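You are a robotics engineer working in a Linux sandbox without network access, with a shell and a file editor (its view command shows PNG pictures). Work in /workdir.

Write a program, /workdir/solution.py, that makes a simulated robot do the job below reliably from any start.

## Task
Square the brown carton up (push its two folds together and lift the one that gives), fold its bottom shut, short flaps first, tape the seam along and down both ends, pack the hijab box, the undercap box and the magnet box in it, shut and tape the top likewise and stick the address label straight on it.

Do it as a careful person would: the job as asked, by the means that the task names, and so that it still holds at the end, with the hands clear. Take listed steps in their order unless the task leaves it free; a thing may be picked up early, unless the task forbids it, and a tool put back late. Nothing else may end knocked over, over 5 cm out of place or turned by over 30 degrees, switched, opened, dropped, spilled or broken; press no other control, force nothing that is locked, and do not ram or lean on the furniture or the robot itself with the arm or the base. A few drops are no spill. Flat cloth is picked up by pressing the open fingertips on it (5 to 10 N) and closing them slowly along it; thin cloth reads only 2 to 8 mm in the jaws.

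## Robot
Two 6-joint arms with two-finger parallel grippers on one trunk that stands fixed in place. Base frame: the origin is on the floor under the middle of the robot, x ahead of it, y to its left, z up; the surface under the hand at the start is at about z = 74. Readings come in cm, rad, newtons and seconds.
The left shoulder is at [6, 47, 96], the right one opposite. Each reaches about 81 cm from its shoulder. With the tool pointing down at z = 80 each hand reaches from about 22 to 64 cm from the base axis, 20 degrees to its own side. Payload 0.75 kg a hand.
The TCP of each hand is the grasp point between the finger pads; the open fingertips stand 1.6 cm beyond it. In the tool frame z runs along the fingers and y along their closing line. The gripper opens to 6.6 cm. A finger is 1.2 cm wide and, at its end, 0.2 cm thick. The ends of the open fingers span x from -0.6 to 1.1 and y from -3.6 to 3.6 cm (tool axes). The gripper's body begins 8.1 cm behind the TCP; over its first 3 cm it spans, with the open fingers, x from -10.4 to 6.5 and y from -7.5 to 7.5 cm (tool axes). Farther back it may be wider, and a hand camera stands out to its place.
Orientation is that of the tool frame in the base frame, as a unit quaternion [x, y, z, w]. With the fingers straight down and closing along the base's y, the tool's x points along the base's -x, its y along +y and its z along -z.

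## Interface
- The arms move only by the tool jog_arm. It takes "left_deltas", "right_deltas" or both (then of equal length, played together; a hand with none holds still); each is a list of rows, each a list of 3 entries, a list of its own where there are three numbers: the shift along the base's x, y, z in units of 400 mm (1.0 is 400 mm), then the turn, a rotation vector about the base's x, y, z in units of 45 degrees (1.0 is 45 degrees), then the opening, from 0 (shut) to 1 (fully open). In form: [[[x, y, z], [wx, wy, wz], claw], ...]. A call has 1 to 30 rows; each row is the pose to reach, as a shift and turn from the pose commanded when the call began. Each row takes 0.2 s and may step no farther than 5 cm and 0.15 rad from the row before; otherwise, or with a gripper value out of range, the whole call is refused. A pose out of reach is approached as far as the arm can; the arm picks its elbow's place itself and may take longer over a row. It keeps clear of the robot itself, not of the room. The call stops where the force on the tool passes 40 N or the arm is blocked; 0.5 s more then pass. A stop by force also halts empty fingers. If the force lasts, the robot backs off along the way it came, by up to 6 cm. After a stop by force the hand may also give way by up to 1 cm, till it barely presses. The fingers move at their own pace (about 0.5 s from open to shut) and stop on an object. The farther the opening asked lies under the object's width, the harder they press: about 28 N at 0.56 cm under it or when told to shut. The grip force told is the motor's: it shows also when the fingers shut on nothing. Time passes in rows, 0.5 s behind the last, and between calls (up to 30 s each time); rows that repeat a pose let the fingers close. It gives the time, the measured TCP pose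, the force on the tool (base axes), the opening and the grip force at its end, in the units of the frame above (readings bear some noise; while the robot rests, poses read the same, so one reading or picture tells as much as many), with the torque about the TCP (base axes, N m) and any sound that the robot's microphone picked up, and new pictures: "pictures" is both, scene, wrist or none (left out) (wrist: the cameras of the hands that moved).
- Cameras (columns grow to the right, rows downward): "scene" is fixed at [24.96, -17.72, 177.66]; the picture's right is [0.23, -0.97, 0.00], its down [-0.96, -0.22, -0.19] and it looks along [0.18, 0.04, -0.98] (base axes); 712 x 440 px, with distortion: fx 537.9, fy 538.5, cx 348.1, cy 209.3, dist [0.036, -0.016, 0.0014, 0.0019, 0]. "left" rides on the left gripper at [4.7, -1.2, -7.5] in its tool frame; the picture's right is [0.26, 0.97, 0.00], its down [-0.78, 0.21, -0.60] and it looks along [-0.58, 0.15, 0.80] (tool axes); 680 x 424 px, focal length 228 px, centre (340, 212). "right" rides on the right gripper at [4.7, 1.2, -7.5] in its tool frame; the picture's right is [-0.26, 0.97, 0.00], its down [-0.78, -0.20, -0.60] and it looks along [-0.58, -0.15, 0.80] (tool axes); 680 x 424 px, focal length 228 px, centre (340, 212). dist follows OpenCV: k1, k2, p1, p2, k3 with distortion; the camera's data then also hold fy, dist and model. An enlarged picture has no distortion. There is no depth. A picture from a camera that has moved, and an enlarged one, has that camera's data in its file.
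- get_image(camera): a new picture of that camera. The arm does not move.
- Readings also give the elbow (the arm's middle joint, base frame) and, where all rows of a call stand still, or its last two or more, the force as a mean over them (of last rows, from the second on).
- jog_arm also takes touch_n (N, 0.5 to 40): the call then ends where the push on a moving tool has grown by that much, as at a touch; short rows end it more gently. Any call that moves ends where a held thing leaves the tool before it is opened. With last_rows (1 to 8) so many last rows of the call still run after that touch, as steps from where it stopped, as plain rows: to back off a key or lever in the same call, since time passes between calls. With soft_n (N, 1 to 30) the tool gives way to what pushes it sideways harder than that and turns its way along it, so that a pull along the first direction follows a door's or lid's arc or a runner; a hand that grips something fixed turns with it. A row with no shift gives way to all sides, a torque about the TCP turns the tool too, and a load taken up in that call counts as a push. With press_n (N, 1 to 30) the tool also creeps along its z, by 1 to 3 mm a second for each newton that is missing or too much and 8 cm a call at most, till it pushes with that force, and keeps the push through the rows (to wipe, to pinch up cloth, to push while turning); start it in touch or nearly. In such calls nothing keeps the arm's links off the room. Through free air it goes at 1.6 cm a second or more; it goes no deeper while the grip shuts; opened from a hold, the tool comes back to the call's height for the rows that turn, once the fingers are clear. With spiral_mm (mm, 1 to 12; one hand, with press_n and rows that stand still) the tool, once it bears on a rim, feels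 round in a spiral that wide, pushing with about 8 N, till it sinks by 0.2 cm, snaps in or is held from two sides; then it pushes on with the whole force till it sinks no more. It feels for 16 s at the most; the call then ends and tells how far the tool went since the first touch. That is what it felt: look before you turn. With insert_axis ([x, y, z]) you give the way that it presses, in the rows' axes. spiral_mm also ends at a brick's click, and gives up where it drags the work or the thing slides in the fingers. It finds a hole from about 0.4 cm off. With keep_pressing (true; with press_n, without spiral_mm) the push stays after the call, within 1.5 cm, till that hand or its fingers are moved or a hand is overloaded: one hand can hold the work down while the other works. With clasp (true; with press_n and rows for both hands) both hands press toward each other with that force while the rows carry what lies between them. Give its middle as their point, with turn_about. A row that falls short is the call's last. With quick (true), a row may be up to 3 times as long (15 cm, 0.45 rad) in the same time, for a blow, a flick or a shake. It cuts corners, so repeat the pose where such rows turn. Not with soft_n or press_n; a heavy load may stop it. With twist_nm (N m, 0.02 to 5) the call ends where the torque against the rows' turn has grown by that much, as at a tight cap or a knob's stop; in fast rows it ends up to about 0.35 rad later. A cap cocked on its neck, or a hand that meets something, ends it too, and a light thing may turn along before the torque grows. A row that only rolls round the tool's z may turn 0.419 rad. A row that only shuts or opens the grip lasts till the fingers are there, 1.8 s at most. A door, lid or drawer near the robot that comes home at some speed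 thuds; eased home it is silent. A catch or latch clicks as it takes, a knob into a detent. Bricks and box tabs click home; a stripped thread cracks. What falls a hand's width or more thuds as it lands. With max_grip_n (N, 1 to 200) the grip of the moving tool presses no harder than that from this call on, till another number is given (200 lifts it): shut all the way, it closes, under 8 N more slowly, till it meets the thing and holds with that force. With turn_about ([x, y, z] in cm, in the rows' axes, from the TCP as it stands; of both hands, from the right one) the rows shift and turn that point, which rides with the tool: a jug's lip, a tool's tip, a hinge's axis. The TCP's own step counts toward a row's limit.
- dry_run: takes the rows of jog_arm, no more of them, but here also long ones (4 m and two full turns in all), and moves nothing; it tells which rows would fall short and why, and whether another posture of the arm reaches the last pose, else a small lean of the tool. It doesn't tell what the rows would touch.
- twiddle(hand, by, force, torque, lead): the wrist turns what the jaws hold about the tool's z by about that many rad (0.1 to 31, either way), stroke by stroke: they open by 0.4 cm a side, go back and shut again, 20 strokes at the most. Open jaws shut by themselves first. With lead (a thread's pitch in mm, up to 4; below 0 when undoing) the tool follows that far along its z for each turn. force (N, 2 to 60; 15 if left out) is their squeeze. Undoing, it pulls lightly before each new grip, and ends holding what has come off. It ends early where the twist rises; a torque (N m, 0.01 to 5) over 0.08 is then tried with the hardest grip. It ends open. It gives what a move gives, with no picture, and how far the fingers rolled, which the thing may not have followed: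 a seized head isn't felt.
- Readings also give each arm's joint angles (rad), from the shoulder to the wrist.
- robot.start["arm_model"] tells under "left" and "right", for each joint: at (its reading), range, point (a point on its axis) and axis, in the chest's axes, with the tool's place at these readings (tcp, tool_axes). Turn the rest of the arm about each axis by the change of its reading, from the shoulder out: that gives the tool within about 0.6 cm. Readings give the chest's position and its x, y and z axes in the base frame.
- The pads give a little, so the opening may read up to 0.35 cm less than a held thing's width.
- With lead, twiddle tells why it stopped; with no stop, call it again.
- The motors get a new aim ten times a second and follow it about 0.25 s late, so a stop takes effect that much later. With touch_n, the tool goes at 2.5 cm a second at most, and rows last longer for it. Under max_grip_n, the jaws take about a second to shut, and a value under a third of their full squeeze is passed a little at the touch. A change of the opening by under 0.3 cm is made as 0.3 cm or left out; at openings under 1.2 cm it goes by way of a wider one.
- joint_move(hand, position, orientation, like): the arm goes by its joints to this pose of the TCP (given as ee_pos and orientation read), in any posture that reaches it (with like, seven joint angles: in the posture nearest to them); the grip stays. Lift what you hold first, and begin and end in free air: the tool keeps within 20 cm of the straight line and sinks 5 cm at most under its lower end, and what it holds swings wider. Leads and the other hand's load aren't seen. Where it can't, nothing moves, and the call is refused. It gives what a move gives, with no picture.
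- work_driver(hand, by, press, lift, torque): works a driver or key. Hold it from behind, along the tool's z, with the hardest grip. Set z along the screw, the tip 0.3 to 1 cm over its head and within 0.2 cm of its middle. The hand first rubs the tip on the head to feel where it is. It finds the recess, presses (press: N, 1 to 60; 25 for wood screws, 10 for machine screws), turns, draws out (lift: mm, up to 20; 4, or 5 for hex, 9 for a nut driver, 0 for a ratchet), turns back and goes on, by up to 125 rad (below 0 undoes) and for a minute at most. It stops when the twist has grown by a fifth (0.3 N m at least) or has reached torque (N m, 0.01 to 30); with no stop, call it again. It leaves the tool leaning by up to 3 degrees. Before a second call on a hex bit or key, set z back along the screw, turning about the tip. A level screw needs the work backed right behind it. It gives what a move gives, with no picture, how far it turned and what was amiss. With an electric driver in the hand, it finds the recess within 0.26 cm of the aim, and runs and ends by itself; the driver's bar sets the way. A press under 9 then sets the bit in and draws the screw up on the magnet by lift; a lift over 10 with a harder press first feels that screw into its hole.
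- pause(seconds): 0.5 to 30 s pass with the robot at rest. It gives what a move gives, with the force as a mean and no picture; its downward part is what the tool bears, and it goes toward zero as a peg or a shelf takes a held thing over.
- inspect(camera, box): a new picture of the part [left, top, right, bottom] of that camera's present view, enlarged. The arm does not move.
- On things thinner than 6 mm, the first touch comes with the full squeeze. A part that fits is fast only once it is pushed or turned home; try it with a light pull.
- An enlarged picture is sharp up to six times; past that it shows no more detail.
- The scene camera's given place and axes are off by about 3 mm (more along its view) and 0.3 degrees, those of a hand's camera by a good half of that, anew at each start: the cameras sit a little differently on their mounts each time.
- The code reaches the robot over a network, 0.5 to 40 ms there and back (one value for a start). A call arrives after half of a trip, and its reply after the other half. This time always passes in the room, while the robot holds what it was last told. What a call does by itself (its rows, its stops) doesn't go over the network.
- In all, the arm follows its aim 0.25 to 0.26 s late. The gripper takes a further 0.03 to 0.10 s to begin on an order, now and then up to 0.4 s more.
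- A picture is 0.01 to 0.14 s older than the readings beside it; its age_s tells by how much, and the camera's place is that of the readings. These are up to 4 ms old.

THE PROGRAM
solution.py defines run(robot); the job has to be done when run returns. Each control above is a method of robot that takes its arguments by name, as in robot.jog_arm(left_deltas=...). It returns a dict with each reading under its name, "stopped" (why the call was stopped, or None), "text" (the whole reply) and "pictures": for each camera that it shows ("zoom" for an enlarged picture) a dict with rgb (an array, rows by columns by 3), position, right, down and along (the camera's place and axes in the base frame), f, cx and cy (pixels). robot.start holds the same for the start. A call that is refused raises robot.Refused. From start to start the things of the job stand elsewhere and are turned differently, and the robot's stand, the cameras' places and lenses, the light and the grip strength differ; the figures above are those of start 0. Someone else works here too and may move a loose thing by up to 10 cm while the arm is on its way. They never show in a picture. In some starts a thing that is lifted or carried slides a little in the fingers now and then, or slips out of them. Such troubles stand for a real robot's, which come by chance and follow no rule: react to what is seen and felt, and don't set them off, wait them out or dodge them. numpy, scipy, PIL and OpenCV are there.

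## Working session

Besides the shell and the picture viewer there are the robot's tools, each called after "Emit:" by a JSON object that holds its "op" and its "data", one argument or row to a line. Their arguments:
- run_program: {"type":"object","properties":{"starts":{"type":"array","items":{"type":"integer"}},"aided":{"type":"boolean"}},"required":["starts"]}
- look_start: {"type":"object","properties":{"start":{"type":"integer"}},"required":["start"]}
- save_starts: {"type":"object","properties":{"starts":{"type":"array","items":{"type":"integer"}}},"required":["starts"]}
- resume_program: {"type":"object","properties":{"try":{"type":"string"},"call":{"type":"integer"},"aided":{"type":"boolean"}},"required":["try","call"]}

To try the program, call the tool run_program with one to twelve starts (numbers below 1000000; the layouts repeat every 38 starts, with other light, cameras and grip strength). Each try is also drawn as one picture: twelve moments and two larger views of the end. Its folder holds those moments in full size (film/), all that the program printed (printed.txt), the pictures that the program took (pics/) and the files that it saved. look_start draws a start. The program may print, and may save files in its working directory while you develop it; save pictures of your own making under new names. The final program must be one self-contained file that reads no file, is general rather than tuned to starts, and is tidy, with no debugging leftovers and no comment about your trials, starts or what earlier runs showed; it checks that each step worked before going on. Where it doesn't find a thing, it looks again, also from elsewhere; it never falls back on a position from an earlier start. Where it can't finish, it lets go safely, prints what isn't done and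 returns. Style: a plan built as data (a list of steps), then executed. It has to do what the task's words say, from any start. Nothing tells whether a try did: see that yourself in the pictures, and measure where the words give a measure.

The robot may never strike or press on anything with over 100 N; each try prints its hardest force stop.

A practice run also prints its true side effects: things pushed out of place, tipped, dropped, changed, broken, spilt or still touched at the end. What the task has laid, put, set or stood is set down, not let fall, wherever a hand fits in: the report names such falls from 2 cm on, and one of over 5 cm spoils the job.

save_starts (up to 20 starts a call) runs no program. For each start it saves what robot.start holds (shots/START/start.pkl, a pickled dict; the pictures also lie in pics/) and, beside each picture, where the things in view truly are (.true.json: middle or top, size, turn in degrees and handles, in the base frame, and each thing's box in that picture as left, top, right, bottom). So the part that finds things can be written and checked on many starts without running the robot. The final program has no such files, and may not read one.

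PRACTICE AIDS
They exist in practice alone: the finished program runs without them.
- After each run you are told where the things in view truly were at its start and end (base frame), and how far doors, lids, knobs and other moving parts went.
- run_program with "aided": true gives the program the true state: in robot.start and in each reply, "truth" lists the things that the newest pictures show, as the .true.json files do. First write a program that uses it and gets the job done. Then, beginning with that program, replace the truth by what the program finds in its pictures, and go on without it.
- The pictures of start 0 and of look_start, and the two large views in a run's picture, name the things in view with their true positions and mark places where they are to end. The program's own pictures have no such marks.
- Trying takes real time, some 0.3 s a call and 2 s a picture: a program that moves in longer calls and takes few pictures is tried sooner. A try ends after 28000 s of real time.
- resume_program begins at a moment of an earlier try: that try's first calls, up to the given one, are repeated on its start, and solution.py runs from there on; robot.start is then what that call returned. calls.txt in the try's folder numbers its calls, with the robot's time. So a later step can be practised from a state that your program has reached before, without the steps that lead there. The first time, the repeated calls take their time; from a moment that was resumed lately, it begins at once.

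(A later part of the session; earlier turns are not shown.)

```bash
cd /workdir; cat src/10_geometry.py src/20_arms.py
```

```text
"""Makes up a carton, packs three boxes in it, tapes it shut and labels it.

The job is the list PLAN at the end of this file. Lengths are in cm, forces in newtons, and
angles in degrees except for joint angles. Everything is in the robot's base frame.
"""
import copy
import itertools
import math
import re
from collections import namedtuple
from functools import partial

import cv2
import numpy as np
from scipy import ndimage, spatial
from scipy.spatial.transform import Rotation

# --------------------------------------------------------------------------------------------
# Geometry
# --------------------------------------------------------------------------------------------

X, Y, Z = np.eye(3)
ZERO = np.zeros(3)
TABLE = 74.0


class Trouble(Exception):
    """A step did not go as planned."""


def vec(*values):
    return np.array(values, float)


def norm(v):
    return float(np.linalg.norm(v))


def unit(v):
    return np.asarray(v, float) / norm(v)


def sin_cos(degrees):
    return math.sin(math.radians(degrees)), math.cos(math.radians(degrees))


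def heading(degrees):
    sin, cos = sin_cos(degrees)
    return vec(cos, sin, 0)


def bearing(v):
    return math.degrees(math.atan2(v[1], v[0]))


def wrap(angle, period=360):
    return (angle + period / 2) % period - period / 2


def matrix(rotation_vector):
    return Rotation.from_rotvec(rotation_vector).as_matrix()


def rotvec(R):
    return Rotation.from_matrix(R).as_rotvec()


def turn(axis, degrees):
    return matrix(unit(axis) * math.radians(degrees))


def lean(direction, tilt, roll=0):
    """Tool axes with the fingers tilted from straight down toward a level direction.

    Without roll the fingers close across that direction and the camera hangs below them.
    """
    sin, cos = sin_cos(tilt)
    z, y = sin * direction - cos * Z, np.cross(Z, direction)
    return np.column_stack([np.cross(y, z), y, z]) @ turn(Z, roll)


class Place(namedtuple('Place', 'x y yaw')):
    """Where a thing stands on the table. Its length lies along u, and n points across it."""

    @property
    def u(self):
        return heading(self.yaw)

    @property
    def n(self):
        return heading(self.yaw + 90)

    @property
    def axes(self):
        return np.column_stack([self.u, self.n, Z])

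    def at(self, along=0.0, across=0.0, up=0.0):
        return vec(self.x, self.y, TABLE) + self.axes @ (along, across, up)

    def world(self, points):
        return self.at() + np.asarray(points) @ self.axes.T

    def local(self, points):
        return (np.asarray(points) - self.at()) @ self.axes

    def shifted(self, along=0.0, across=0.0):
        return Place(*self.at(along, across)[:2], self.yaw)

    def both_ways(self):
        return [self, self._replace(yaw=wrap(self.yaw + 180))]

    def toward(self, other, share):
        return Place(*(a + (b - a) * share for a, b in zip(self, other)))

    def near(self, other, distance, angle, period=180):
        return (norm(self.at() - other.at()) <= distance
                and abs(wrap(self.yaw - other.yaw, period)) <= angle)


# --------------------------------------------------------------------------------------------
# The arms
# --------------------------------------------------------------------------------------------

TIP = 1.6
OPENING = 6.6
SHOULDER = {'left': vec(6, 47, 96), 'right': vec(6, -47, 96)}
MIRROR = {'left': -1, 'right': 1}
UPPER_ARM, FOREARM, WRIST_TO_TCP = vec(6, 0, 30), 30.0, 20.0
ARM_LENGTH = norm(UPPER_ARM) + FOREARM
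JOINT_LOW = vec(-3.05, -1.81, 0.035, -3.05, -1.83, -3.05)
JOINT_HIGH = vec(3.05, 1.22, 3.10, 3.05, 2.19, 3.05)
WRIST_BEND = 4
FOLDED = vec(0.1, -0.35, 2.0)
RAISED = vec(-0.35, 1.3)

# The joints are soft: their stiffness (N cm/rad), how far friction and gravity leave them behind
# their command (rad), and how uncertain the torques are that follow from this (N cm).
STIFFNESS = vec(6000, 26500, 22700, 1200, 4000, 1000)
DRAG = vec(2.2, 10, 6, 3.5, 4, 3) / 1000
SAG = vec(0.5, -6, -3.5, 0, 0, 0) / 1000
TORQUE_NOISE = vec(15, 250, 140, 6, 15, 5)

# A pose of the TCP, the opening (0 to 1) and the force to exert there. None keeps what was.
Pose = namedtuple('Pose', 'p R grip push', defaults=(None,) * 4)


def tip_at(point, R, grip=None, push=None):
    return Pose(point - TIP * R[:, 2], R, grip, push)


def moved(pose, shift):
    return pose._replace(p=pose.p + shift)


def about_z(angle):
    sin, cos = math.sin(angle), math.cos(angle)
    return np.array([[cos, -sin, 0], [sin, cos, 0], [0, 0, 1]])


def about_y(angle):
    sin, cos = math.sin(angle), math.cos(angle)
    return np.array([[cos, 0, sin], [0, 1, 0], [-sin, 0, cos]])


def chain(hand, q):
    """The TCP's pose at these joint angles, with each joint's axis and a point on it."""
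    side, shoulder = MIRROR[hand], SHOULDER[hand]
    base = about_z(side * q[0])
    elbow = shoulder + base @ about_y(q[1]) @ UPPER_ARM
    forearm = base @ about_y(q[1] + q[2])
    wrist = elbow + FOREARM * forearm[:, 2]
    rolled = forearm @ about_z(side * q[3])
    R = rolled @ about_y(q[4]) @ about_z(side * q[5])
    axes = [side * Z, base[:, 1], base[:, 1], side * forearm[:, 2], rolled[:, 1], side * R[:, 2]]
    points = [shoulder, shoulder, elbow, wrist, wrist, wrist]
    return Pose(wrist + WRIST_TO_TCP * R[:, 2], R), np.array(axes), np.array(points)


def jacobian(hand, q, point=ZERO):
    """How a point of the tool (tool axes) moves and turns with the joints."""
    pose, axes, points = chain(hand, q)
    return np.vstack([np.cross(axes, pose.p + pose.R @ point - points).T, axes.T])


def slack(hand, pose):
    """How much farther the arm could stretch at this pose."""
    return ARM_LENGTH - norm(pose.p - WRIST_TO_TCP * pose.R[:, 2] - SHOULDER[hand])


def within_reach(hand, pose, spare):
    """The pose, drawn toward the shoulder if the arm could not stretch that much farther."""
    inward = unit(SHOULDER[hand] - pose.p + WRIST_TO_TCP * pose.R[:, 2])
    return moved(pose, max(0.0, spare - slack(hand, pose)) * inward)


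def postures(hand, pose):
    """The joint angles for a pose, with the wrist bent one way and the other."""
    wrist = pose.p - WRIST_TO_TCP * pose.R[:, 2] - SHOULDER[hand]
    upper, crook = norm(UPPER_ARM), math.atan2(UPPER_ARM[0], UPPER_ARM[2])
    swing, side = math.atan2(wrist[1], wrist[0]), MIRROR[hand]
    bend = math.acos(min(1.0, (wrist @ wrist - upper ** 2 - FOREARM ** 2) / (2 * upper * FOREARM)))
    lift = (math.atan2(norm(wrist[:2]), wrist[2]) - crook
            - math.atan2(FOREARM * math.sin(bend), upper + FOREARM * math.cos(bend)))
    M = (about_z(swing) @ about_y(lift + bend + crook)).T @ pose.R
    roll, spin = math.atan2(M[1, 2], M[0, 2]), math.atan2(M[2, 1], -M[2, 0])
    pitch = math.acos(min(1.0, max(-1.0, M[2, 2])))
    return [vec(side * swing, lift, bend + crook, side * wrap(roll + half, math.tau), sign * pitch,
                side * wrap(spin + half, math.tau)) for sign, half in ((1, 0), (-1, math.pi))]


def posture_near(hand, pose, near):
    options = postures(hand, pose)
    for q in options:
        q[3::2] = near[3::2] + wrap(q[3::2] - near[3::2], math.tau)
    return min(options, key=lambda q: np.abs(q - near).sum())


def blend(a, b, share):
    R = matrix(share * rotvec(b.R @ a.R.T)) @ a.R
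    push = None if a.push is None or b.push is None else a.push + share * (b.push - a.push)
    return Pose(a.p + share * (b.p - a.p), R, b.grip, push)


def steps_between(a, b, length, angle):
    return max(1, math.ceil(max(norm(b.p - a.p) / length, norm(rotvec(b.R @ a.R.T)) / angle) - 1e-6))


def best_posture(hand, path):
    """The posture to begin a path in, and how easily the arm follows it (over 0 if it can)."""
    poses = [path[0]]
    for a, b in zip(path, path[1:]):
        count = steps_between(a, b, 6, 0.2)
        poses += [blend(a, b, (i + 1) / count) for i in range(count)]
    reach = (min(slack(hand, pose) for pose in poses) - 3.5) / 10
    options = []
    for first in postures(hand, path[0]):
        Q = np.array(list(itertools.accumulate(poses, lambda q, pose: posture_near(hand, pose, q),
                                               initial=first)))
        margin = min((Q - JOINT_LOW).min(), (JOINT_HIGH - Q).min(),
                     (Q[:, WRIST_BEND] * np.sign(first[WRIST_BEND])).min() - 0.1) - 0.08
        options.append((min(margin, 0.4) - 0.04 * np.abs(Q[:, 3]).mean(), margin, first))
    _, margin, first = max(options, key=lambda option: option[0])
    return first, min(reach, margin)


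class Arm:
    """One arm: where it is meant to be, what it is told, and where it is."""

    def __init__(self, hand, reading):
        self.hand, self.offsets = hand, np.zeros(6)
        self.empty()
        self.relax()
        self.read(reading)
        self.restart(min(1.0, self.opening / OPENING))

    def empty(self):
        self.carry(TIP * Z, 0.0, ZERO, np.zeros((0, 3)))

    def carry(self, point, weight, centre, extent):
        """Notes the held thing: where it works, its weight and centre, and its outer points."""
        self.point, self.weight, self.centre, self.extent = point, weight, centre, extent

    def read(self, reading):
        self.reported = Pose(vec(*reading[self.hand + '_ee_pos']),
                             Rotation.from_quat(reading[self.hand + '_orientation']).as_matrix())
        self.motors = posture_near(self.hand, self.reported,
                                   np.delete(reading[self.hand + '_joint angles'], 2))
        self.opening = reading[self.hand + '_opening']

    @property
    def joints(self):
        return self.motors + self.offsets

    @property
    def pose(self):
        return chain(self.hand, self.joints)[0]

    def restart(self, grip):
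        """Takes the measured pose as the commanded one, as the robot does after a stop."""
        self.told, self.goal = self.reported, self.pose._replace(grip=grip, push=ZERO)
        self.q, self.drag = self.joints, np.zeros(6)

    def relax(self):
        """Forgets the corrections that were made to the commands."""
        self.bias, self.trim = SAG, np.zeros(6)

    def _holding_torque(self, q):
        return self.weight * jacobian(self.hand, q, self.centre)[2]

    def aim(self, goal):
        """The command that brings the soft arm to a goal and makes it push there."""
        q = posture_near(self.hand, goal, self.q)
        self.drag = np.clip(self.drag + (q - self.q) / 0.003, -1, 1)
        self.q, self.goal = q, goal
        torque = goal.push @ jacobian(self.hand, q, self.point)[:3] + self._holding_torque(q)
        lead = DRAG * (1 + self.weight / 12) * self.drag + self.bias + torque / STIFFNESS
        motors = chain(self.hand, q - self.offsets)[0]
        lead = self.trim + jacobian(self.hand, q - self.offsets) @ lead
        return within_reach(self.hand, Pose(motors.p + lead[:3], matrix(lead[3:]) @ motors.R, goal.grip), 2)

    def at(self, place, R, grip=None, push=None):
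        """The pose that puts the working point at a place."""
        return Pose(place - R @ self.point, R, grip, push)

    def place(self):
        """Where the working point is."""
        return self.pose.p + self.pose.R @ self.point

    def lag(self):
        """How far the working point is short of its goal."""
        return self.goal.p + self.goal.R @ self.point - self.place()

    def correct(self):
        """Takes up what the arm falls short by in free air."""
        shift = np.clip(self.goal.p - self.pose.p, -1.5, 1.5)
        twist = np.clip(rotvec(self.goal.R @ self.pose.R.T), -0.06, 0.06)
        self.trim = self.trim + 0.8 * np.r_[shift, twist]

    def force(self, free=None):
        """The force on the working point, from how far the joints yield.

        free is a direction in which the force is known to be small.
        """
        q, told = self.joints, posture_near(self.hand, self.told, self.motors)
        yielded = self.motors - told + SAG + DRAG * self.drag
        torque = (STIFFNESS * yielded + self._holding_torque(q)) / TORQUE_NOISE
        lever = jacobian(self.hand, q, self.point)[:3].T / TORQUE_NOISE[:, None]
        if free is not None:
            lever, torque = np.vstack([lever, free / 1.5]), np.r_[torque, 0]
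        return np.linalg.lstsq(lever, torque, rcond=None)[0]

    def give(self, direction):
        """How far the working point yields to one newton."""
        lever = direction @ jacobian(self.hand, self.q, self.point)[:3]
        return float((lever ** 2 / STIFFNESS).sum())


def hand_points(grip):
    """Points on the outside of a hand (tool axes): fingers, rail, camera, bracket and wrist."""
    half = grip * OPENING / 2
    points = [(x * (0.6 + 0.34 * back), y * min(half + 0.2 + 0.5 * back, 6.5), TIP - back)
              for back in (0, 1.2, 2.5, 4, 6.5) for x in (-1, 0, 1) for y in (-1, 1)]
    points += [(x, y, z) for x in (-2, 2) for y in (-7.5, -4, 0, 4, 7.5) for z in (-8.1, -11.1)]
    points += [(x, y, z) for x in (-10.4, -7) for y in (-2.2, 2.2) for z in (-8.1, -12)]
    points += [(6.5, y, z) for y in (-2.5, 0, 2.5) for z in (-6.8, -9.5)]
    points += [(x, y, z) for x in (-3.5, 3.5) for y in (-3.5, 3.5) for z in (-15, -19, -23)]
    return np.array(points, float)


def outer_points(pose, extent=np.zeros((0, 3))):
    return pose.p + np.vstack([hand_points(pose.grip), extent]) @ pose.R.T


def sweep(hand, start, end, lift):
    """Poses along a straight line of the joints, with the arm raised in between."""
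    shares = np.linspace(0, 1, 8 + math.ceil(np.abs(end - start).sum() / 0.02))[:, None]
    line = start + shares * (end - start)
    line[:, 1:3] += lift * np.clip(5 * np.minimum(shares, 1 - shares), 0, 1) * (RAISED - line[:, 1:3])
    poses = [chain(hand, q)[0] for q in line]
    kept = poses[:1]
    for pose, following in zip(poses[1:], poses[2:]):
        if steps_between(kept[-1], following, 4.4, 0.135) > 1:
            kept.append(pose)
    return kept[1:] + poses[-1:]


class Body:
    """Both arms, moved together."""

    def __init__(self, robot, room):
        self.robot, self.room = robot, room
        self.left, self.right = self.arms = Arm('left', robot.start), Arm('right', robot.start)
        self.heard = ''

    def _take(self, reading):
        self.heard += ''.join(line for line in reading['text'].splitlines() if line.startswith('heard'))
        for arm in self.arms:
            arm.read(reading)

    def _jog(self, commands, goals, options):
        """Plays the commands for these goals. Gives the goals to go on with, and why they stopped."""
        rows = {arm.hand + '_deltas': [[((c.p - arm.told.p) / 40).tolist(),
                                        (rotvec(c.R @ arm.told.R.T) / (math.pi / 4)).tolist(),
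                                        float(np.clip(c.grip, 0, 1))] for c in path]
                for arm, path in commands.items()}
        reading = self.robot.jog_arm(**rows, **options)
        self._take(reading)
        for arm, path in commands.items():
            arm.told = path[-1]
        if reading['stopped']:
            for arm in self.arms:
                arm.restart(arm.goal.grip)
            lost = re.search(r'row (\d+) \((\w+) hand\): the held thing left', reading['stopped'])
            if lost and not len(getattr(self, lost[2]).extent):
                # The open fingers have only come off something that they touched.
                return goals[int(lost[1]) - 1:], None
            return [], reading['stopped']
        short = re.search(r'out of reach.*?row (\d+)(?:.*?short by ([\d.]+) cm and ([\d.]+) rad)?', reading['text'])
        if not short:
            return [], None
        for arm, goal in goals[int(short[1]) - 1].items():
            arm.told = arm.aim(goal._replace(p=arm.pose.p, R=arm.pose.R))
        slight = short[2] and float(short[2]) < 1 and float(short[3]) < 0.08
        return goals[int(short[1]):], None if slight else 'a pose was out of reach'

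    def move(self, waypoints, speed=4.0, spin=0.12, hold=0, may_stop=False, **options):
        """Follows straight lines through waypoints, each a pose for every arm that moves.

        speed and spin are cm and rad to a row. Tells whether the arms got to the end.
        """
        arms = list(waypoints[0])
        last, goals = {arm: arm.goal for arm in arms}, []
        for waypoint in waypoints:
            full = {arm: Pose(*(old if new is None else new
                                for old, new in zip(last[arm], waypoint[arm]))) for arm in arms}
            count = max(max(steps_between(last[arm], full[arm], speed, spin),
                            math.ceil(norm(full[arm].push - last[arm].push) / 2.5)) for arm in arms)
            goals += [{arm: blend(last[arm], full[arm], (i + 1) / count) for arm in arms}
                      for i in range(count)]
            last = full
        goals += [last] * hold
        self.heard = ''
        while goals:
            commands, rows = {arm: [arm.told] for arm in arms}, []
            while goals and len(rows) < 25 and all(
                    norm(rotvec(goals[0][arm].R @ arm.told.R.T)) < 2.7 for arm in arms):
                aims = {arm: arm.aim(goal) for arm, goal in goals[0].items()}
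                count = max(steps_between(commands[arm][-1], aims[arm], 4.9, 0.148) for arm in arms)
                rows += [goals.pop(0)] * count
                for arm, path in commands.items():
                    path += [blend(path[-1], aims[arm], (i + 1) / count) for i in range(count)]
            left_over, why = self._jog({arm: path[1:] for arm, path in commands.items()}, rows, options)
            if why and may_stop:
                return False
            if why:
                raise Trouble(f'the arm stopped ({why})')
            goals = left_over + goals
        return True

    def go(self, arm, *poses, **options):
        return self.move([{arm: pose} for pose in poses], **options)

    def shift(self, arm, by, **options):
        return self.go(arm, Pose(arm.goal.p + by), **options)

    def wait(self, seconds):
        self._take(self.robot.pause(seconds=seconds))

    def settle(self, *arms, times=1):
        """Brings arms that are in free air onto their goals."""
        for _ in range(times):
            for arm in arms:
                arm.correct()
            self.move([{arm: Pose() for arm in arms}])
        for arm in arms:
            arm.correct()

    def touch_down(self, arms, depth, step):
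        """Lowers the hands step by step, each until it bears on something."""
        for _ in range(round(depth / step)):
            free = [arm for arm in arms if arm.lag()[2] > -0.38]
            if free:
                self.move([{arm: Pose(arm.goal.p - step * Z) for arm in free}])

    def level(self, arm, tolerance=0.06):
        """Works the arm through its friction to just the height of its goal."""
        for _ in range(8):
            short = arm.goal.p[2] - arm.pose.p[2]
            if abs(short) < tolerance:
                return
            change = np.r_[np.linalg.solve(jacobian(arm.hand, arm.q)[:3, :3], short * Z), ZERO]
            reverses = (change * arm.drag < 0) & (np.abs(change) > 0.001)
            arm.drag = np.where(reverses, np.sign(change) / 2, arm.drag)
            arm.bias = arm.bias + change
            self.go(arm, Pose())

    def flip_wrist(self, arm):
        """Bends a nearly straight wrist over to its other side, which jogging cannot do."""
        q = arm.q - arm.offsets
        q[WRIST_BEND] *= -1
        pose = chain(arm.hand, q)[0]
        reading = self.robot.joint_move(hand=arm.hand, position=pose.p.tolist(),
                                        orientation=Rotation.from_matrix(pose.R).as_quat().tolist(),
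                                        like=np.insert(q, 2, 0).tolist())
        self._take(reading)
        arm.restart(arm.goal.grip)
        if reading['stopped']:
            raise Trouble(f"the arm stopped ({reading['stopped']})")
        arm.told = pose

    def _route(self, arm, end, grip):
        """The lowest sweep to a posture that keeps the hand and its load clear of the room."""
        def clearance(pose):
            points = outer_points(pose._replace(grip=grip), arm.extent)
            return min(self.room.clearance(points), points[:, 2].min() - TABLE)

        wanted = np.clip(0.8 * min(clearance(arm.goal), clearance(chain(arm.hand, end)[0])), 1, 3)
        routes = []
        for lift in (0, 0.15, 0.3, 0.5, 0.8):
            poses = sweep(arm.hand, arm.q, end, lift)
            lacking = sum(max(0.0, wanted - clearance(pose)) for pose in poses)
            routes.append((lacking + lift, poses))
            if not lacking:
                break
        return [pose._replace(grip=grip, push=ZERO) for pose in min(routes, key=lambda r: r[0])[1]]

    def _sweep(self, ends, grips):
        routes = {arm: self._route(arm, end, grips[arm]) for arm, end in ends.items()}
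        for arm in ends:
            arm.relax()
        self.move([{arm: route[min(i, len(route) - 1)] for arm, route in routes.items()}
                   for i in range(max(map(len, routes.values())))], speed=4.5, spin=0.14)

    def travel(self, waypoints):
        """Swings the arms through free air to the first waypoint, in postures that suit them all."""
        ends, grips, folded = {}, {}, {}
        for arm, first in waypoints[0].items():
            ends[arm], ease = best_posture(arm.hand, [waypoint[arm] for waypoint in waypoints])
            if ease < -0.2:
                raise Trouble(f'the {arm.hand} arm cannot reach that')
            grips[arm] = arm.goal.grip if first.grip is None else first.grip
            bend = arm.q[WRIST_BEND]
            if bend * ends[arm][WRIST_BEND] < 0:
                rolls = ends[arm] if bend > 0 else arm.q
                folded[arm] = np.r_[FOLDED, rolls[3], 0.3 * np.sign(bend), rolls[5]]
        if folded:
            self._sweep(folded, grips)
        for arm in folded:
            self.flip_wrist(arm)
        self._sweep(ends, grips)
        for arm, end in ends.items():
            if np.abs(arm.joints - end).max() > 0.5:
                raise Trouble(f'the {arm.hand} arm took another posture')
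            arm.correct()

    def reach(self, arm, *poses):
        self.travel([{arm: pose} for pose in poses])


Block = namedtuple('Block', 'place length width height')


def block_distance(block, points):
    local = block.place.local(points)
    beyond = np.stack([np.abs(local[..., 0]) - block.length / 2,
                       np.abs(local[..., 1]) - block.width / 2, local[..., 2] - block.height], -1)
    return np.linalg.norm(np.maximum(beyond, 0), axis=-1) + np.minimum(beyond.max(axis=-1), 0)


class Room:
    """What stands in the hands' way: known things as blocks, and other clutter as maps."""

    CORNER, CELLS, CELL = vec(15, -85), (150, 300), 0.5
    LOW, TALL = 4.5, 30.0
    UNSEEN = {'unseen near': Block(Place(55, 0, 0), 60, 180, 9.5),
              'unseen far': Block(Place(75, 0, 0), 28, 180, TALL)}

    def __init__(self):
        self.blocks = {'platform': Block(Place(0, 0, 0), 42, 140, 10.5), **self.UNSEEN}
        self.edge = 25.0
        self.clutter, self.free = {}, np.zeros(self.CELLS)

    def cells(self):
        index = np.moveaxis(np.indices(self.CELLS), 0, -1)
        return np.dstack([self.CORNER + self.CELL * index, np.full(self.CELLS, TABLE)])

    def chart(self, low, tall, free):
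        """Takes the cells that hold low or tall clutter, and those that are free."""
        self.clutter = {height: self.CELL * ndimage.distance_transform_edt(~mask)
                        for height, mask in ((self.LOW, low), (self.TALL, tall)) if mask.any()}
        self.free = self.CELL * ndimage.distance_transform_edt(free)

    def _read(self, chart, points):
        index = np.moveaxis((points[..., :2] - self.CORNER) / self.CELL, -1, 0)
        return ndimage.map_coordinates(chart, index, order=1, mode='nearest')

    def elbow_room(self, points):
        """How far points lie inside the free part of the table."""
        return self._read(self.free, points)

    def distances(self, points, without=()):
        """How far points are from everything on the table but the things named."""
        found = [np.hypot(self._read(chart, points), np.maximum(points[..., 2] - TABLE - height, 0))
                 for height, chart in self.clutter.items()]
        found += [block_distance(block, points) for name, block in self.blocks.items()
                  if name not in without]
        return np.min(found, axis=0)

    def clearance(self, points, without=()):
        return float(self.distances(points, without).min())
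```

```bash
cd /workdir; cat src/60_tape.py; cat src/90_plan.py; cat dev/full.py dev/r5.py; ls dev | head -100
```

```text
# --------------------------------------------------------------------------------------------
# Taping
# --------------------------------------------------------------------------------------------

# The right hand's pose in the gun's axes as it takes the handle. Friction alone does not keep the
# heavy head up, so the gun is let tip between the fingers until its handle rests against the hand.
GUN_GRASP = Pose(vec(-3.4, -1.8, 2.3), lean(X, 7, 180))
GUN_HOLD = Pose(vec(-3.95, -1.8, 1.75), lean(X, 49, 180))
GUN_TOE = vec(16, 0, 0)
LOOSE_GRIP, FULL_GRIP = 10, 200
GUN_WEIGHT = 4.5
GUN_EXTENT = np.array([(along, across, up) for up in (0, 2 * GUN_MIDDLE) for along, across in
                       ((-15.5, -1.8), (-9, -1.8), (0, 5), (8, 5.5), (16, 0), (16, -6.5), (8, -6.5))])
ROLLER_RADIUS = 1.2
TAPE_WIDTH, TAIL = 4.8, 5.0

# The degrees by which the handle has twisted for each cm that it has forced the fingers apart.
PRYING = 35


def taping_place(job):
    return Place(max(37.0, job.room.edge + 7), -15.5, -47)


def tipping_path(place, slid=ZERO):
    """The right hand's way from the lying gun's handle up, with the gun's head left on the table.

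    The gun is turned a little about the handle if the wrist needs that.
    """
    def path(twist):
        handle, axes = place.world(GUN_GRASP.p + slid), turn(Z, twist) @ place.axes
        spoke = GUN_GRASP.p + slid - GUN_TOE
        return [Pose(handle + axes @ (turn(Y, angle) @ spoke - spoke),
                     axes @ turn(Y, -min(13, angle / 2)) @ GUN_GRASP.R) for angle in range(0, 43, 7)]

    return max(map(path, (0, 3.5, -3.5, 7, -7)), key=lambda poses: min(0.0, best_posture('right', poses)[1]))


def holds_gun(job):
    return 1.5 < job.right.opening < 4.0


def note_gun_hold(job, hold):
    job.gun_hold = hold
    roller, centre, extent = ((points - hold.p) @ hold.R for points in
                              (GUN_ROLLER, vec(2, 0, GUN_MIDDLE), GUN_EXTENT))
    job.right.carry(roller, GUN_WEIGHT, centre, extent)


def gun_sits_well(job, slide=1.3, swing=9):
    """Looks how the gun sits between the fingers. Tells whether it can be worked with like that."""
    hold = job.seen_hold(job.right, GUN_HOLD, lying_gun(), DEEP_RED, 4.5, 45) or job.gun_hold
    log('   gun hold', hold is not job.gun_hold, rnd(hold.p - GUN_HOLD.p), rnd(np.degrees(rotvec(hold.R @ GUN_HOLD.R.T))[1]), job.right.opening)
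    note_gun_hold(job, hold)
    return (holds_gun(job) and norm(hold.p - GUN_HOLD.p) < slide
            and norm(rotvec(hold.R @ GUN_HOLD.R.T)) < math.radians(swing))


def take_gun(job):
    body, arm = job.body, job.right
    for _ in range(5):
        find_gun(job)
        path = tipping_path(job.gun)
        body.reach(arm, moved(path[0], 14 * Z)._replace(grip=0.9), *path)
        body.shift(arm, -7 * Z)
        body.settle(arm)
        seen = fit_gun(job.wrist_view(arm), job.gun, 2, 6)
        if seen and seen.near(job.gun, 1.5, 5, 360):
            body.go(arm, path[0], speed=1.5)
            body.settle(arm)
            body.go(arm, Pose(grip=0), hold=9, max_grip_n=LOOSE_GRIP)
            note_gun_hold(job, GUN_HOLD)
            job.gun_home = job.gun_home or job.gun
            body.go(arm, *path, speed=1, hold=3, may_stop=True)
            body.go(arm, Pose(), hold=3, max_grip_n=FULL_GRIP)
            if gun_sits_well(job):
                body.shift(arm, 9 * Z - 6 * X, speed=2)
                return
            lay_gun_down(job, job.gun)
        else:
            body.shift(arm, 10 * Z)
    raise Trouble('the tape gun does not come up')


def lay_gun_down(job, place):
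    """Sets the gun's head on the table, lets it swing flat between the fingers and lets go."""
    body, arm = job.body, job.right
    path = tipping_path(place, job.gun_hold.p - GUN_HOLD.p)[::-1]
    body.go(arm, *path[:3], speed=1, may_stop=True)
    body.go(arm, *path[3:], speed=1, may_stop=True, max_grip_n=LOOSE_GRIP)
    arm.empty()
    job.gun, job.gun_hold = place, None
    body.go(arm, arm.pose, Pose(grip=0.9), hold=2, max_grip_n=FULL_GRIP)
    body.go(arm, moved(arm.goal, -8 * arm.goal.R[:, 2]), moved(arm.goal, 20 * Z))


def put_gun_back(job):
    """Lays the gun down where it was taken from."""
    body, arm, path = job.body, job.right, tipping_path(job.gun_home)[::-1]
    body.reach(arm, moved(path[0], 9 * Z - 6 * X), *path)
    gun_sits_well(job)
    body.go(arm, moved(path[0], 2 * Z), speed=2)
    body.settle(arm)
    lay_gun_down(job, job.gun_home)


def tidy_gun_away(job):
    """Sees to it that the gun lies where it was taken from."""
    for _ in range(3):
        find_gun(job)
        if job.gun.near(job.gun_home, 3, 15, 360):
            job.gun_home = None
            return
        take_gun(job)
        put_gun_back(job)
    raise Trouble('the tape gun is not back in its place')


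class Roller:
    """The gun's roller, feeling its way over the carton.

    Points are in the carton's axes, from the middle of its top.
    """

    def __init__(self, job):
        self.job, self.arm, self.place, self.top = job, job.right, job.carton, job.rim + 0.2
        self.handle, self.twist, self.sense, self.cuts = self.arm.opening, 0.0, 1, 0
        self.take_face(X, 4.5)

    def take_face(self, normal, force):
        """Sets the face to roll on next, and the force to do that with."""
        self.normal, self.wanted, self.push, self.lead = normal, force, force - 1, ZERO

    def pose(self, tilt, point, push=ZERO):
        """The pose that puts the roller at a point, with the gun upright and its top tilted ahead."""
        place = self.place
        axes = turn(place.n, -tilt) @ np.column_stack([-Z, place.u, -place.n])
        return self.arm.at(place.world(point + self.top * Z), axes @ self.job.gun_hold.R, 0,
                           place.axes @ push)

    def force(self):
        return self.arm.force(free=self.place.n) @ self.place.axes

    def note_twist(self):
        """Follows the handle as the load twists it between the fingers. The first wall twists it ahead."""
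        pried = PRYING * max(0.0, self.arm.opening - self.handle)
        if self.normal[0] < 1 and pried < 1.2:
            self.sense = -1
        self.arm.point = turn(self.job.gun_hold.R[2], self.sense * pried - self.twist) @ self.arm.point
        self.twist = self.sense * pried

    def at(self):
        return self.place.local(self.arm.place()) - self.top * Z

    def learn(self, error):
        """Notes that the roller is farther than it was taken to be by that much."""
        self.arm.point = self.arm.point + self.place.axes @ error @ self.arm.pose.R

    def go(self, tilt, point, push=ZERO):
        self.job.body.go(self.arm, self.pose(tilt, point + self.lead, push), speed=1.2, spin=0.06)
        self.cuts += self.job.body.heard.count('snap')
        if not holds_gun(self.job):
            raise Trouble('the tape gun has slipped out of the fingers')
        self.note_twist()
        return point - self.at()

    def hover(self, tilt, point):
        """Comes to a point in the air, against the pull of the tape."""
        for _ in range(4):
            off = self.go(tilt, point)
            self.lead = np.clip(self.lead + 0.8 * off, -2.5, 2.5)
            if norm(off) < 0.5:
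                return

    def sight(self):
        """Learns where the roller is from the tape that runs to it, as the scene camera shows it."""
        along, across, up = self.at()
        guess = self.place.shifted(along, across)
        band = plate(vec(-ROLLER_RADIUS, -TAPE_WIDTH / 2, self.top + up),
                     vec(-ROLLER_RADIUS, TAPE_WIDTH / 2, self.top + up), vec(4.7, 0, 3))
        rims = [band[[0, 1]], band[[1, 2]], band[[3, 0]]]
        seen, score = Edges(self.job.zoom(guess.at(2, 0, self.top), 9)).fit(rims, guess, 3.5, 9)
        log('   sight score', round(score, 2), rnd(guess.local(seen.at())), round(seen.yaw - guess.yaw, 1))
        if score > 0.4:
            self.learn(guess.local(seen.at()))

    def press(self, tilt, point):
        """Rolls to a point on the face, and presses on it as hard as the fingers allow."""
        normal, ahead, cuts = self.normal, np.cross(self.normal, Y), self.cuts
        self.lead = self.lead - (self.lead @ normal) * normal
        for _ in range(5):
            off, force = self.go(tilt, point, -self.push * normal), self.force() @ normal
            deep, give = off @ normal, self.arm.give(self.place.axes @ normal)
            self.lead = np.clip(self.lead + 0.6 * (off - deep * normal), -2.5, 2.5)
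            self.lead -= min(0.0, self.lead @ ahead) * ahead
            bears = force > 0.45 * self.wanted or self.twist * normal[0] > 1
            if self.cuts > cuts:
                return
            if not bears:
                self.learn(0.6 * normal)
                continue
            missing = min(self.wanted - force, (6 - abs(self.twist)) / 2)
            self.learn(np.clip(deep, -0.6, 0.6) * normal)
            self.push = float(np.clip(self.push + missing - np.clip(deep, -0.6, 0.6) / give,
                                      0.7 * self.wanted, 1.5 * self.wanted))
            if missing < 0.25 * self.wanted and norm(off) < 1.2:
                return
        if not bears:
            raise Trouble('the tape gun does not bear on the carton')
        if norm(off) > 2.5:
            raise Trouble('the tape gun is caught on the carton')


def easiest(hand, options):
    """The first of these paths that an arm follows easily, or else the easiest."""
    return max(options, key=lambda path: min(0.05, best_posture(hand, path)[1]))


def holding_paths(place, top):
    """The left hand's ways onto both long flaps near their end, and from there onto the far one."""
    def path(first, second):
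        both, far = place.at(-6.5, 0, top), place.at(-3, 5.9, top)
        ahead, aside = lean(place.u, first), lean(heading(place.yaw - 55), second)
        return [tip_at(both + 12 * Z - 3 * place.u, ahead, 1), tip_at(both, ahead, 1),
                tip_at(both + 5 * Z - 3 * place.u, ahead, 0),
                tip_at(far + 5 * Z - 6 * place.u + 2 * place.n, aside, 0), tip_at(far, aside, 0)]

    return easiest('left', [path(*tilts) for tilts in ((45, 50), (30, 35), (30, 25), (20, 20))])


def press_down(job, arm, pose, force):
    job.body.go(arm, moved(pose, 1.5 * Z)._replace(push=-4 * Z), speed=1.5)
    job.body.go(arm, pose._replace(push=-force * Z), speed=1)


def run_tape(job):
    """Holds the long flaps shut and draws one strip up one end, along the seam and down the other."""
    body, left, right, roller = job.body, job.left, job.right, Roller(job)
    holding, out = holding_paths(job.carton, roller.top), END + ROLLER_RADIUS
    body.reach(left, *holding)
    confirm_carton(job)
    body.go(left, moved(holding[1], 7.5 * Z))
    body.settle(left)
    press_down(job, left, holding[1], 10)
    body.reach(right, *(roller.pose(tilt, vec(along, 0, up)) for tilt, along, up in (
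        (-32, out + 3, 5), (-32, out, -TAIL), (3, 8, 1.2), (3, -9, 1.2), (56, -out, 1.2), (32, -out, -TAIL))))
    if not gun_sits_well(job, 2.2, 14):
        raise Trouble('the tape gun has slid in the fingers')
    roller.hover(-32, vec(out + 3, 0, 1))
    roller.sight()
    roller.hover(-32, vec(out + 2.2, 0, -TAIL))
    for up in (-TAIL, -3.2, -1.4):
        roller.press(-32, vec(out, 0, up))
    roller.take_face(Z, 8.5)
    roller.go(-28, vec(out + 0.3, 0, 2.6))
    roller.hover(0, vec(END - 3, 0, 2.6))
    for along in (END - 3, 5.5, 2.8):
        roller.press(3, vec(along, 0, ROLLER_RADIUS))
    body.go(left, moved(holding[1], Z)._replace(push=ZERO), *holding[2:4], moved(holding[4], 3 * Z))
    body.settle(left)
    press_down(job, left, holding[4], 10)
    for along in np.linspace(0, 2.2 - END, 4):
        roller.press(3, vec(along, 0, ROLLER_RADIUS))
    roller.take_face(-X, 4.8)
    roller.go(10, vec(1.2 - END, 0, 2.8))
    roller.go(50, vec(-out - 0.8, 0, 2))
    roller.hover(56, vec(-out - 0.9, 0, -2.1))
    cuts = roller.cuts
    for tilt, up in ((56, -2.1), (54, -3.3), (46, -4.2), (39, -4.8), (33, -5.4), (28, -6)):
        roller.press(tilt, vec(-out, 0, up))
        if roller.cuts > cuts:
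            break
    roller.go(tilt, vec(-out - 2.5, 0, up))
    body.shift(right, 14 * Z, speed=2)
    body.go(left, moved(holding[4], Z)._replace(push=ZERO), moved(holding[3], 4 * Z))
    job.stand_clear(arms=[left])
    job.flaps = SHUT


def taped_share(view, place, line, beside):
    """The share of a line along which tape is seen, as far as beside to either side of it."""
    def colours(across):
        points = place.world(line + across * Y)
        return np.stack([view.sample(view.log[..., channel], points) for channel in range(3)], axis=1)

    def covered(side):
        middle, bare = colours(side * beside), colours(side * 5.5)
        return (np.linalg.norm(middle - bare, axis=1) > 0.08) & (middle[:, 0] > bare[:, 0] - 0.3)

    log('   tape', [''.join('.#'[int(c)] for c in covered(side)) for side in (1, -1)])
    return min(covered(side).mean() for side in (1, -1))


def tape_down_ends(job):
    """Looks at both end walls with the hands' cameras. Tells whether tape runs down them."""
    place = job.carton

    def looking(side):
        ways = [heading(bearing(side * place.u) + swing) for swing in (0, 20, -20, 40, -40)]
        return easiest('left' if side > 0 else 'right', [
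            [tip_at(place.at(-side * END, 0, job.rim + 5) - 7 * way, lean(way, 30), 1)] for way in ways])[0]

    job.body.travel([each_side(job, looking)])
    job.body.settle(job.left, job.right)
    return all(taped_share(job.wrist_view(arm), place,
                           np.linspace((along, 0, job.rim - 1.2), (along, 0, job.rim - 4), 10), 0) > 0.65
               for arm, along in ((job.left, -END), (job.right, END)))


def is_taped(job):
    find_carton(job)
    seam = np.linspace((1 - END, 0, job.rim + 0.2), (END - 1, 0, job.rim + 0.2), 22)
    view = job.zoom(job.carton.at(up=job.rim), 15)
    return taped_share(view, job.carton, seam, 0.8) > 0.9 and tape_down_ends(job)


def tape_seam(job):
    if job.flaps == SHUT and is_taped(job):
        return
    job.flaps = AJAR
    shift_carton(job, taping_place(job), 1.5, 3)
    take_gun(job)
    run_tape(job)
    put_gun_back(job)
    if not is_taped(job):
        raise Trouble('the tape does not cover the seam and both ends')
# --------------------------------------------------------------------------------------------
# The plan
# --------------------------------------------------------------------------------------------

Step = namedtuple('Step', 'what action tries', defaults=(4,))

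PLAN = [
    Step('find the things', survey, 2),
    Step('move the boxes out of the way', make_room, 6),
    Step('square the carton up', square_up),
    Step('stand the carton bottom up', stand_bottom_up),
    Step('fold the short bottom flaps', fold_short_flaps),
    Step('fold the long bottom flaps', fold_long_flaps),
    Step('tape the bottom', tape_seam),
    Step('see that the tape gun is back', tidy_gun_away, 2),
    Step('see that the boxes are out of the way', keep_room),
    Step('turn the carton over', turn_over),
    Step('spread the long top flaps', spread_long_flaps),
    *(Step(f'pack the {box.name}', partial(pack, box=box)) for box in BOXES),
    Step('fold the short top flaps', fold_short_flaps),
    Step('fold the long top flaps', fold_long_flaps),
    Step('tape the top', tape_seam),
    Step('see that the tape gun is back', tidy_gun_away, 2),
    Step('stick the label on', label_carton),
    Step('see that the label is straight', check_label, 2),
]


def back_off(job):
    """Takes the low hands off whatever they touch: back along the fingers, and then up."""
    low = {arm: arm.pose._replace(push=ZERO) for arm in job.body.arms if arm.place()[2] < TABLE + 27}
    if low:
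        for up, speed in ((1.5, 1.5), (13.5, 2.5)):
            job.body.move([{arm: within_reach(arm.hand, moved(pose, up * Z - 3 * pose.R[:, 2]), 6)
                            for arm, pose in low.items()}], speed=speed, may_stop=True)


def put_things_down(job):
    """Puts the tape gun or a box that a hand still holds back where it was taken from."""
    if job.gun_hold and holds_gun(job):
        put_gun_back(job)
    job.right.empty()
    job.gun_hold = None
    if job.held not in (None, 'label'):
        if holds_box(job, job.held[0]):
            set_box_down(job, *job.held)
        else:
            let_go(job)
    if job.held is None:
        job.left.empty()


def attempt(job, action):
    """Runs an action. Gives what went wrong, or None."""
    try:
        action(job)
    except (Trouble, job.robot.Refused) as trouble:
        return str(trouble)
    return None


def carry_out(job, step):
    for _ in range(step.tries):
        trouble = attempt(job, step.action)
        if trouble is None:
            return True
        print(f'Trying to {step.what}: {trouble}.')
        for remedy in (back_off, put_things_down):
            attempt(job, remedy)
    return False


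def run(robot):
    job, undone = Job(robot), list(PLAN)
    while undone and carry_out(job, undone[0]):
        undone.pop(0)
    attempt(job, Job.stand_clear)
    print('Not done: ' + '; '.join(step.what for step in undone) + '.' if undone else 'All done.')
def run(robot):
    job=Job(Proxy(robot)); trace_roller(job,False); go_on(job)
def run(robot):
    job=load_job(robot,'131_start7','s6'); trace_roller(job,True)
    PLAN[6]=PLAN[6]._replace(tries=1); go_on(job,6,7)
__pycache__
crop.py
ed.py
fr.py
fr2.py
full.py
guns.json
harness.py
kin.py
layouts.py
lib0.py
lib1.py
load.py
mont.py
r1.py
r2.py
r3.py
r4.py
r5.py
r6.py
st.py
t1.py
t10.py
t11.py
t12.py
t13.py
t14.py
t15.py
t16.py
t17.py
t18.py
t19.py
t2.py
t20.py
t21.py
t22.py
t23.py
t24.py
t25.py
t26.py
t27.py
t28.py
t29.py
t3.py
t30.py
t31.py
t32.py
t4.py
t40.py
t41.py
t42.py
t43.py
t44.py
t45.py
t5.py
t50.py
t51.py
t52.py
t53.py
t54.py
t55.py
t56.py
t57.py
t58.py
t6.py
t60.py
t61.py
t62.py
t63.py
t64.py
t65.py
t66.py
t67.py
t68.py
t7.py
t8.py
views.py
vis0.py
x_flap.py
x_gun.py
x_open.py
x_pack.py
x_tape.py
x_work.py
```

```bash
cd /workdir; cat build.py; cat dev/hooks.py 2>/dev/null | head -5; ./sm 139 170
```

```text
#!/usr/bin/env python3
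"""build.py final | dev FILE"""
import sys,glob
src='\n\n'.join(open(f).read().rstrip('\n')+'\n' for f in sorted(glob.glob('/workdir/src/[0-9]*.py')))
if sys.argv[1]=='dev':
    src+='\n\n'+open('/workdir/dev/harness.py').read()+'\n\n'+open(sys.argv[2]).read()
open('/workdir/solution.py','w').write(src); compile(src,'solution.py','exec'); print(len(src.split('\n')),'lines')
139_start3: 166 lines; END ['tape the top'] 1008.1 08:57:54
 [6 218] !! call 289 heard: rip, snap
 [10 347] !! call 357 stopped in row 4 (left hand): the held thing left the tool 
 [14 446] !! call 453 stopped in row 3 (right hand): the held thing left the tool 
 [16 481] XX call 492 Trouble(the hands do not get hold of the carton) move_carton:1639 < shift_carton:1680 < tape_seam:2133
 [16 481] XX call 506 Trouble(the hands do not get hold of the carton) move_carton:1639 < shift_carton:1680 < tape_seam:2133
 [16 481] XX call 520 Trouble(the hands do not get hold of the carton) move_carton:1639 < shift_carton:1680 < tape_seam:2133
 [16 481] XX call 534 Trouble(the hands do not get hold of the carton) move_carton:1639 < shift_carton:1680 < tape_seam:2133
139_start5: 61 lines; END ['stand the carton bottom up'] 551.2 08:52:28
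 [2 91] XX call 148 Trouble(the flat carton does not slide into place) slide_flat_carton:1530 < square_up:1603
 [2 91] !! call 153 right hand out of reach, approached as far as the arm can: row 4 (row 4: the arm would meet the robots body; short by 0.5 cm and 0.0 rad)
 [2 91] !! call 154 right hand out of reach, approached as far as the arm can: row 1 (row 1: the arm would meet the robots body; short by 1.7 cm and 0.035 rad)
 [2 91] XX call 154 Trouble(the arm stopped (a pose was out of reach)) move:436 < slide_flat_carton:1522 < square_up:1603
 [2 91] !! call 178 right hand out of reach, approached as far as the arm can: row 6 (row 6: the arm would meet the robots body; short by 0.3 cm and 0.017 rad)
 [2 91] !! call 179 right hand out of reach, approached as far as the arm can: row 1 (row 1: the arm would meet the robots body; short by 2.1 cm and 0.052 rad)
 [2 91] XX call 179 Trouble(the arm stopped (a pose was out of reach)) move:436 < slide_flat_carton:1522 < square_up:1603
 [2 91] !! call 187 right hand out of reach, approached as far as the arm can: row 7 (row 7: the arm would meet the robots body; short by 0.3 cm and 0.017 rad)
 [3 224] XX call 237 Trouble(the hands do not get hold of the carton) move_carton:1639 < carry_carton:1647 < stand_bottom_up:1665
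 [3 224] XX call 255 Trouble(the hands do not get hold of the carton) move_carton:1639 < carry_carton:1647 < stand_bottom_up:1665
 [3 224] XX call 273 Trouble(the hands do not get hold of the carton) move_carton:1639 < carry_carton:1647 < stand_bottom_up:1665
 [3 224] XX call 291 Trouble(the hands do not get hold of the carton) move_carton:1639 < carry_carton:1647 < stand_bottom_up:1665
139_start7: 305 lines; END [] 1336.3 09:01:58
 [4 190] !! call 197 stopped in row 4 (left hand): the held thing left the tool 
 [6 222] XX call 299 Trouble(the tape gun is caught on the carton) press:2023 < run_tape:2082 < tape_seam:2135
 [10 449] !! call 462 stopped in row 6 (right hand): the held thing left the tool 
 [14 555] !! call 562 stopped in row 5 (left hand): the held thing left the tool 
 [16 589] !! call 631 heard: snap, rip
139_start8: 232 lines; END [] 1277.3 09:00:44
 [4 158] !! call 165 stopped in row 3 (right hand): the held thing left the tool 
 [9 291] XX call 305 Trouble(the hands do not get hold of the carton) move_carton:1639 < carry_carton:1647 < shift_carton:1683 < turn_over:1694
 [10 338] !! call 349 stopped in row 1 (left hand): the held thing left the tool 
 [14 442] !! call 450 stopped in row 3 (right hand): the held thing left the tool 
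 [15 456] XX call 467 Trouble(the hands do not get hold of the carton) move_carton:1639 < shift_carton:1680 < fold_long_flaps:1795
 [15 456] XX call 481 Trouble(the hands do not get hold of the carton) move_carton:1639 < shift_carton:1680 < fold_long_flaps:1795
 [15 456] XX call 495 Trouble(the hands do not get hold of the carton) move_carton:1639 < shift_carton:1680 < fold_long_flaps:1795
 [16 535] !! call 576 heard: snap, rip
 [16 535] !! call 600 heard: rip, snap
```

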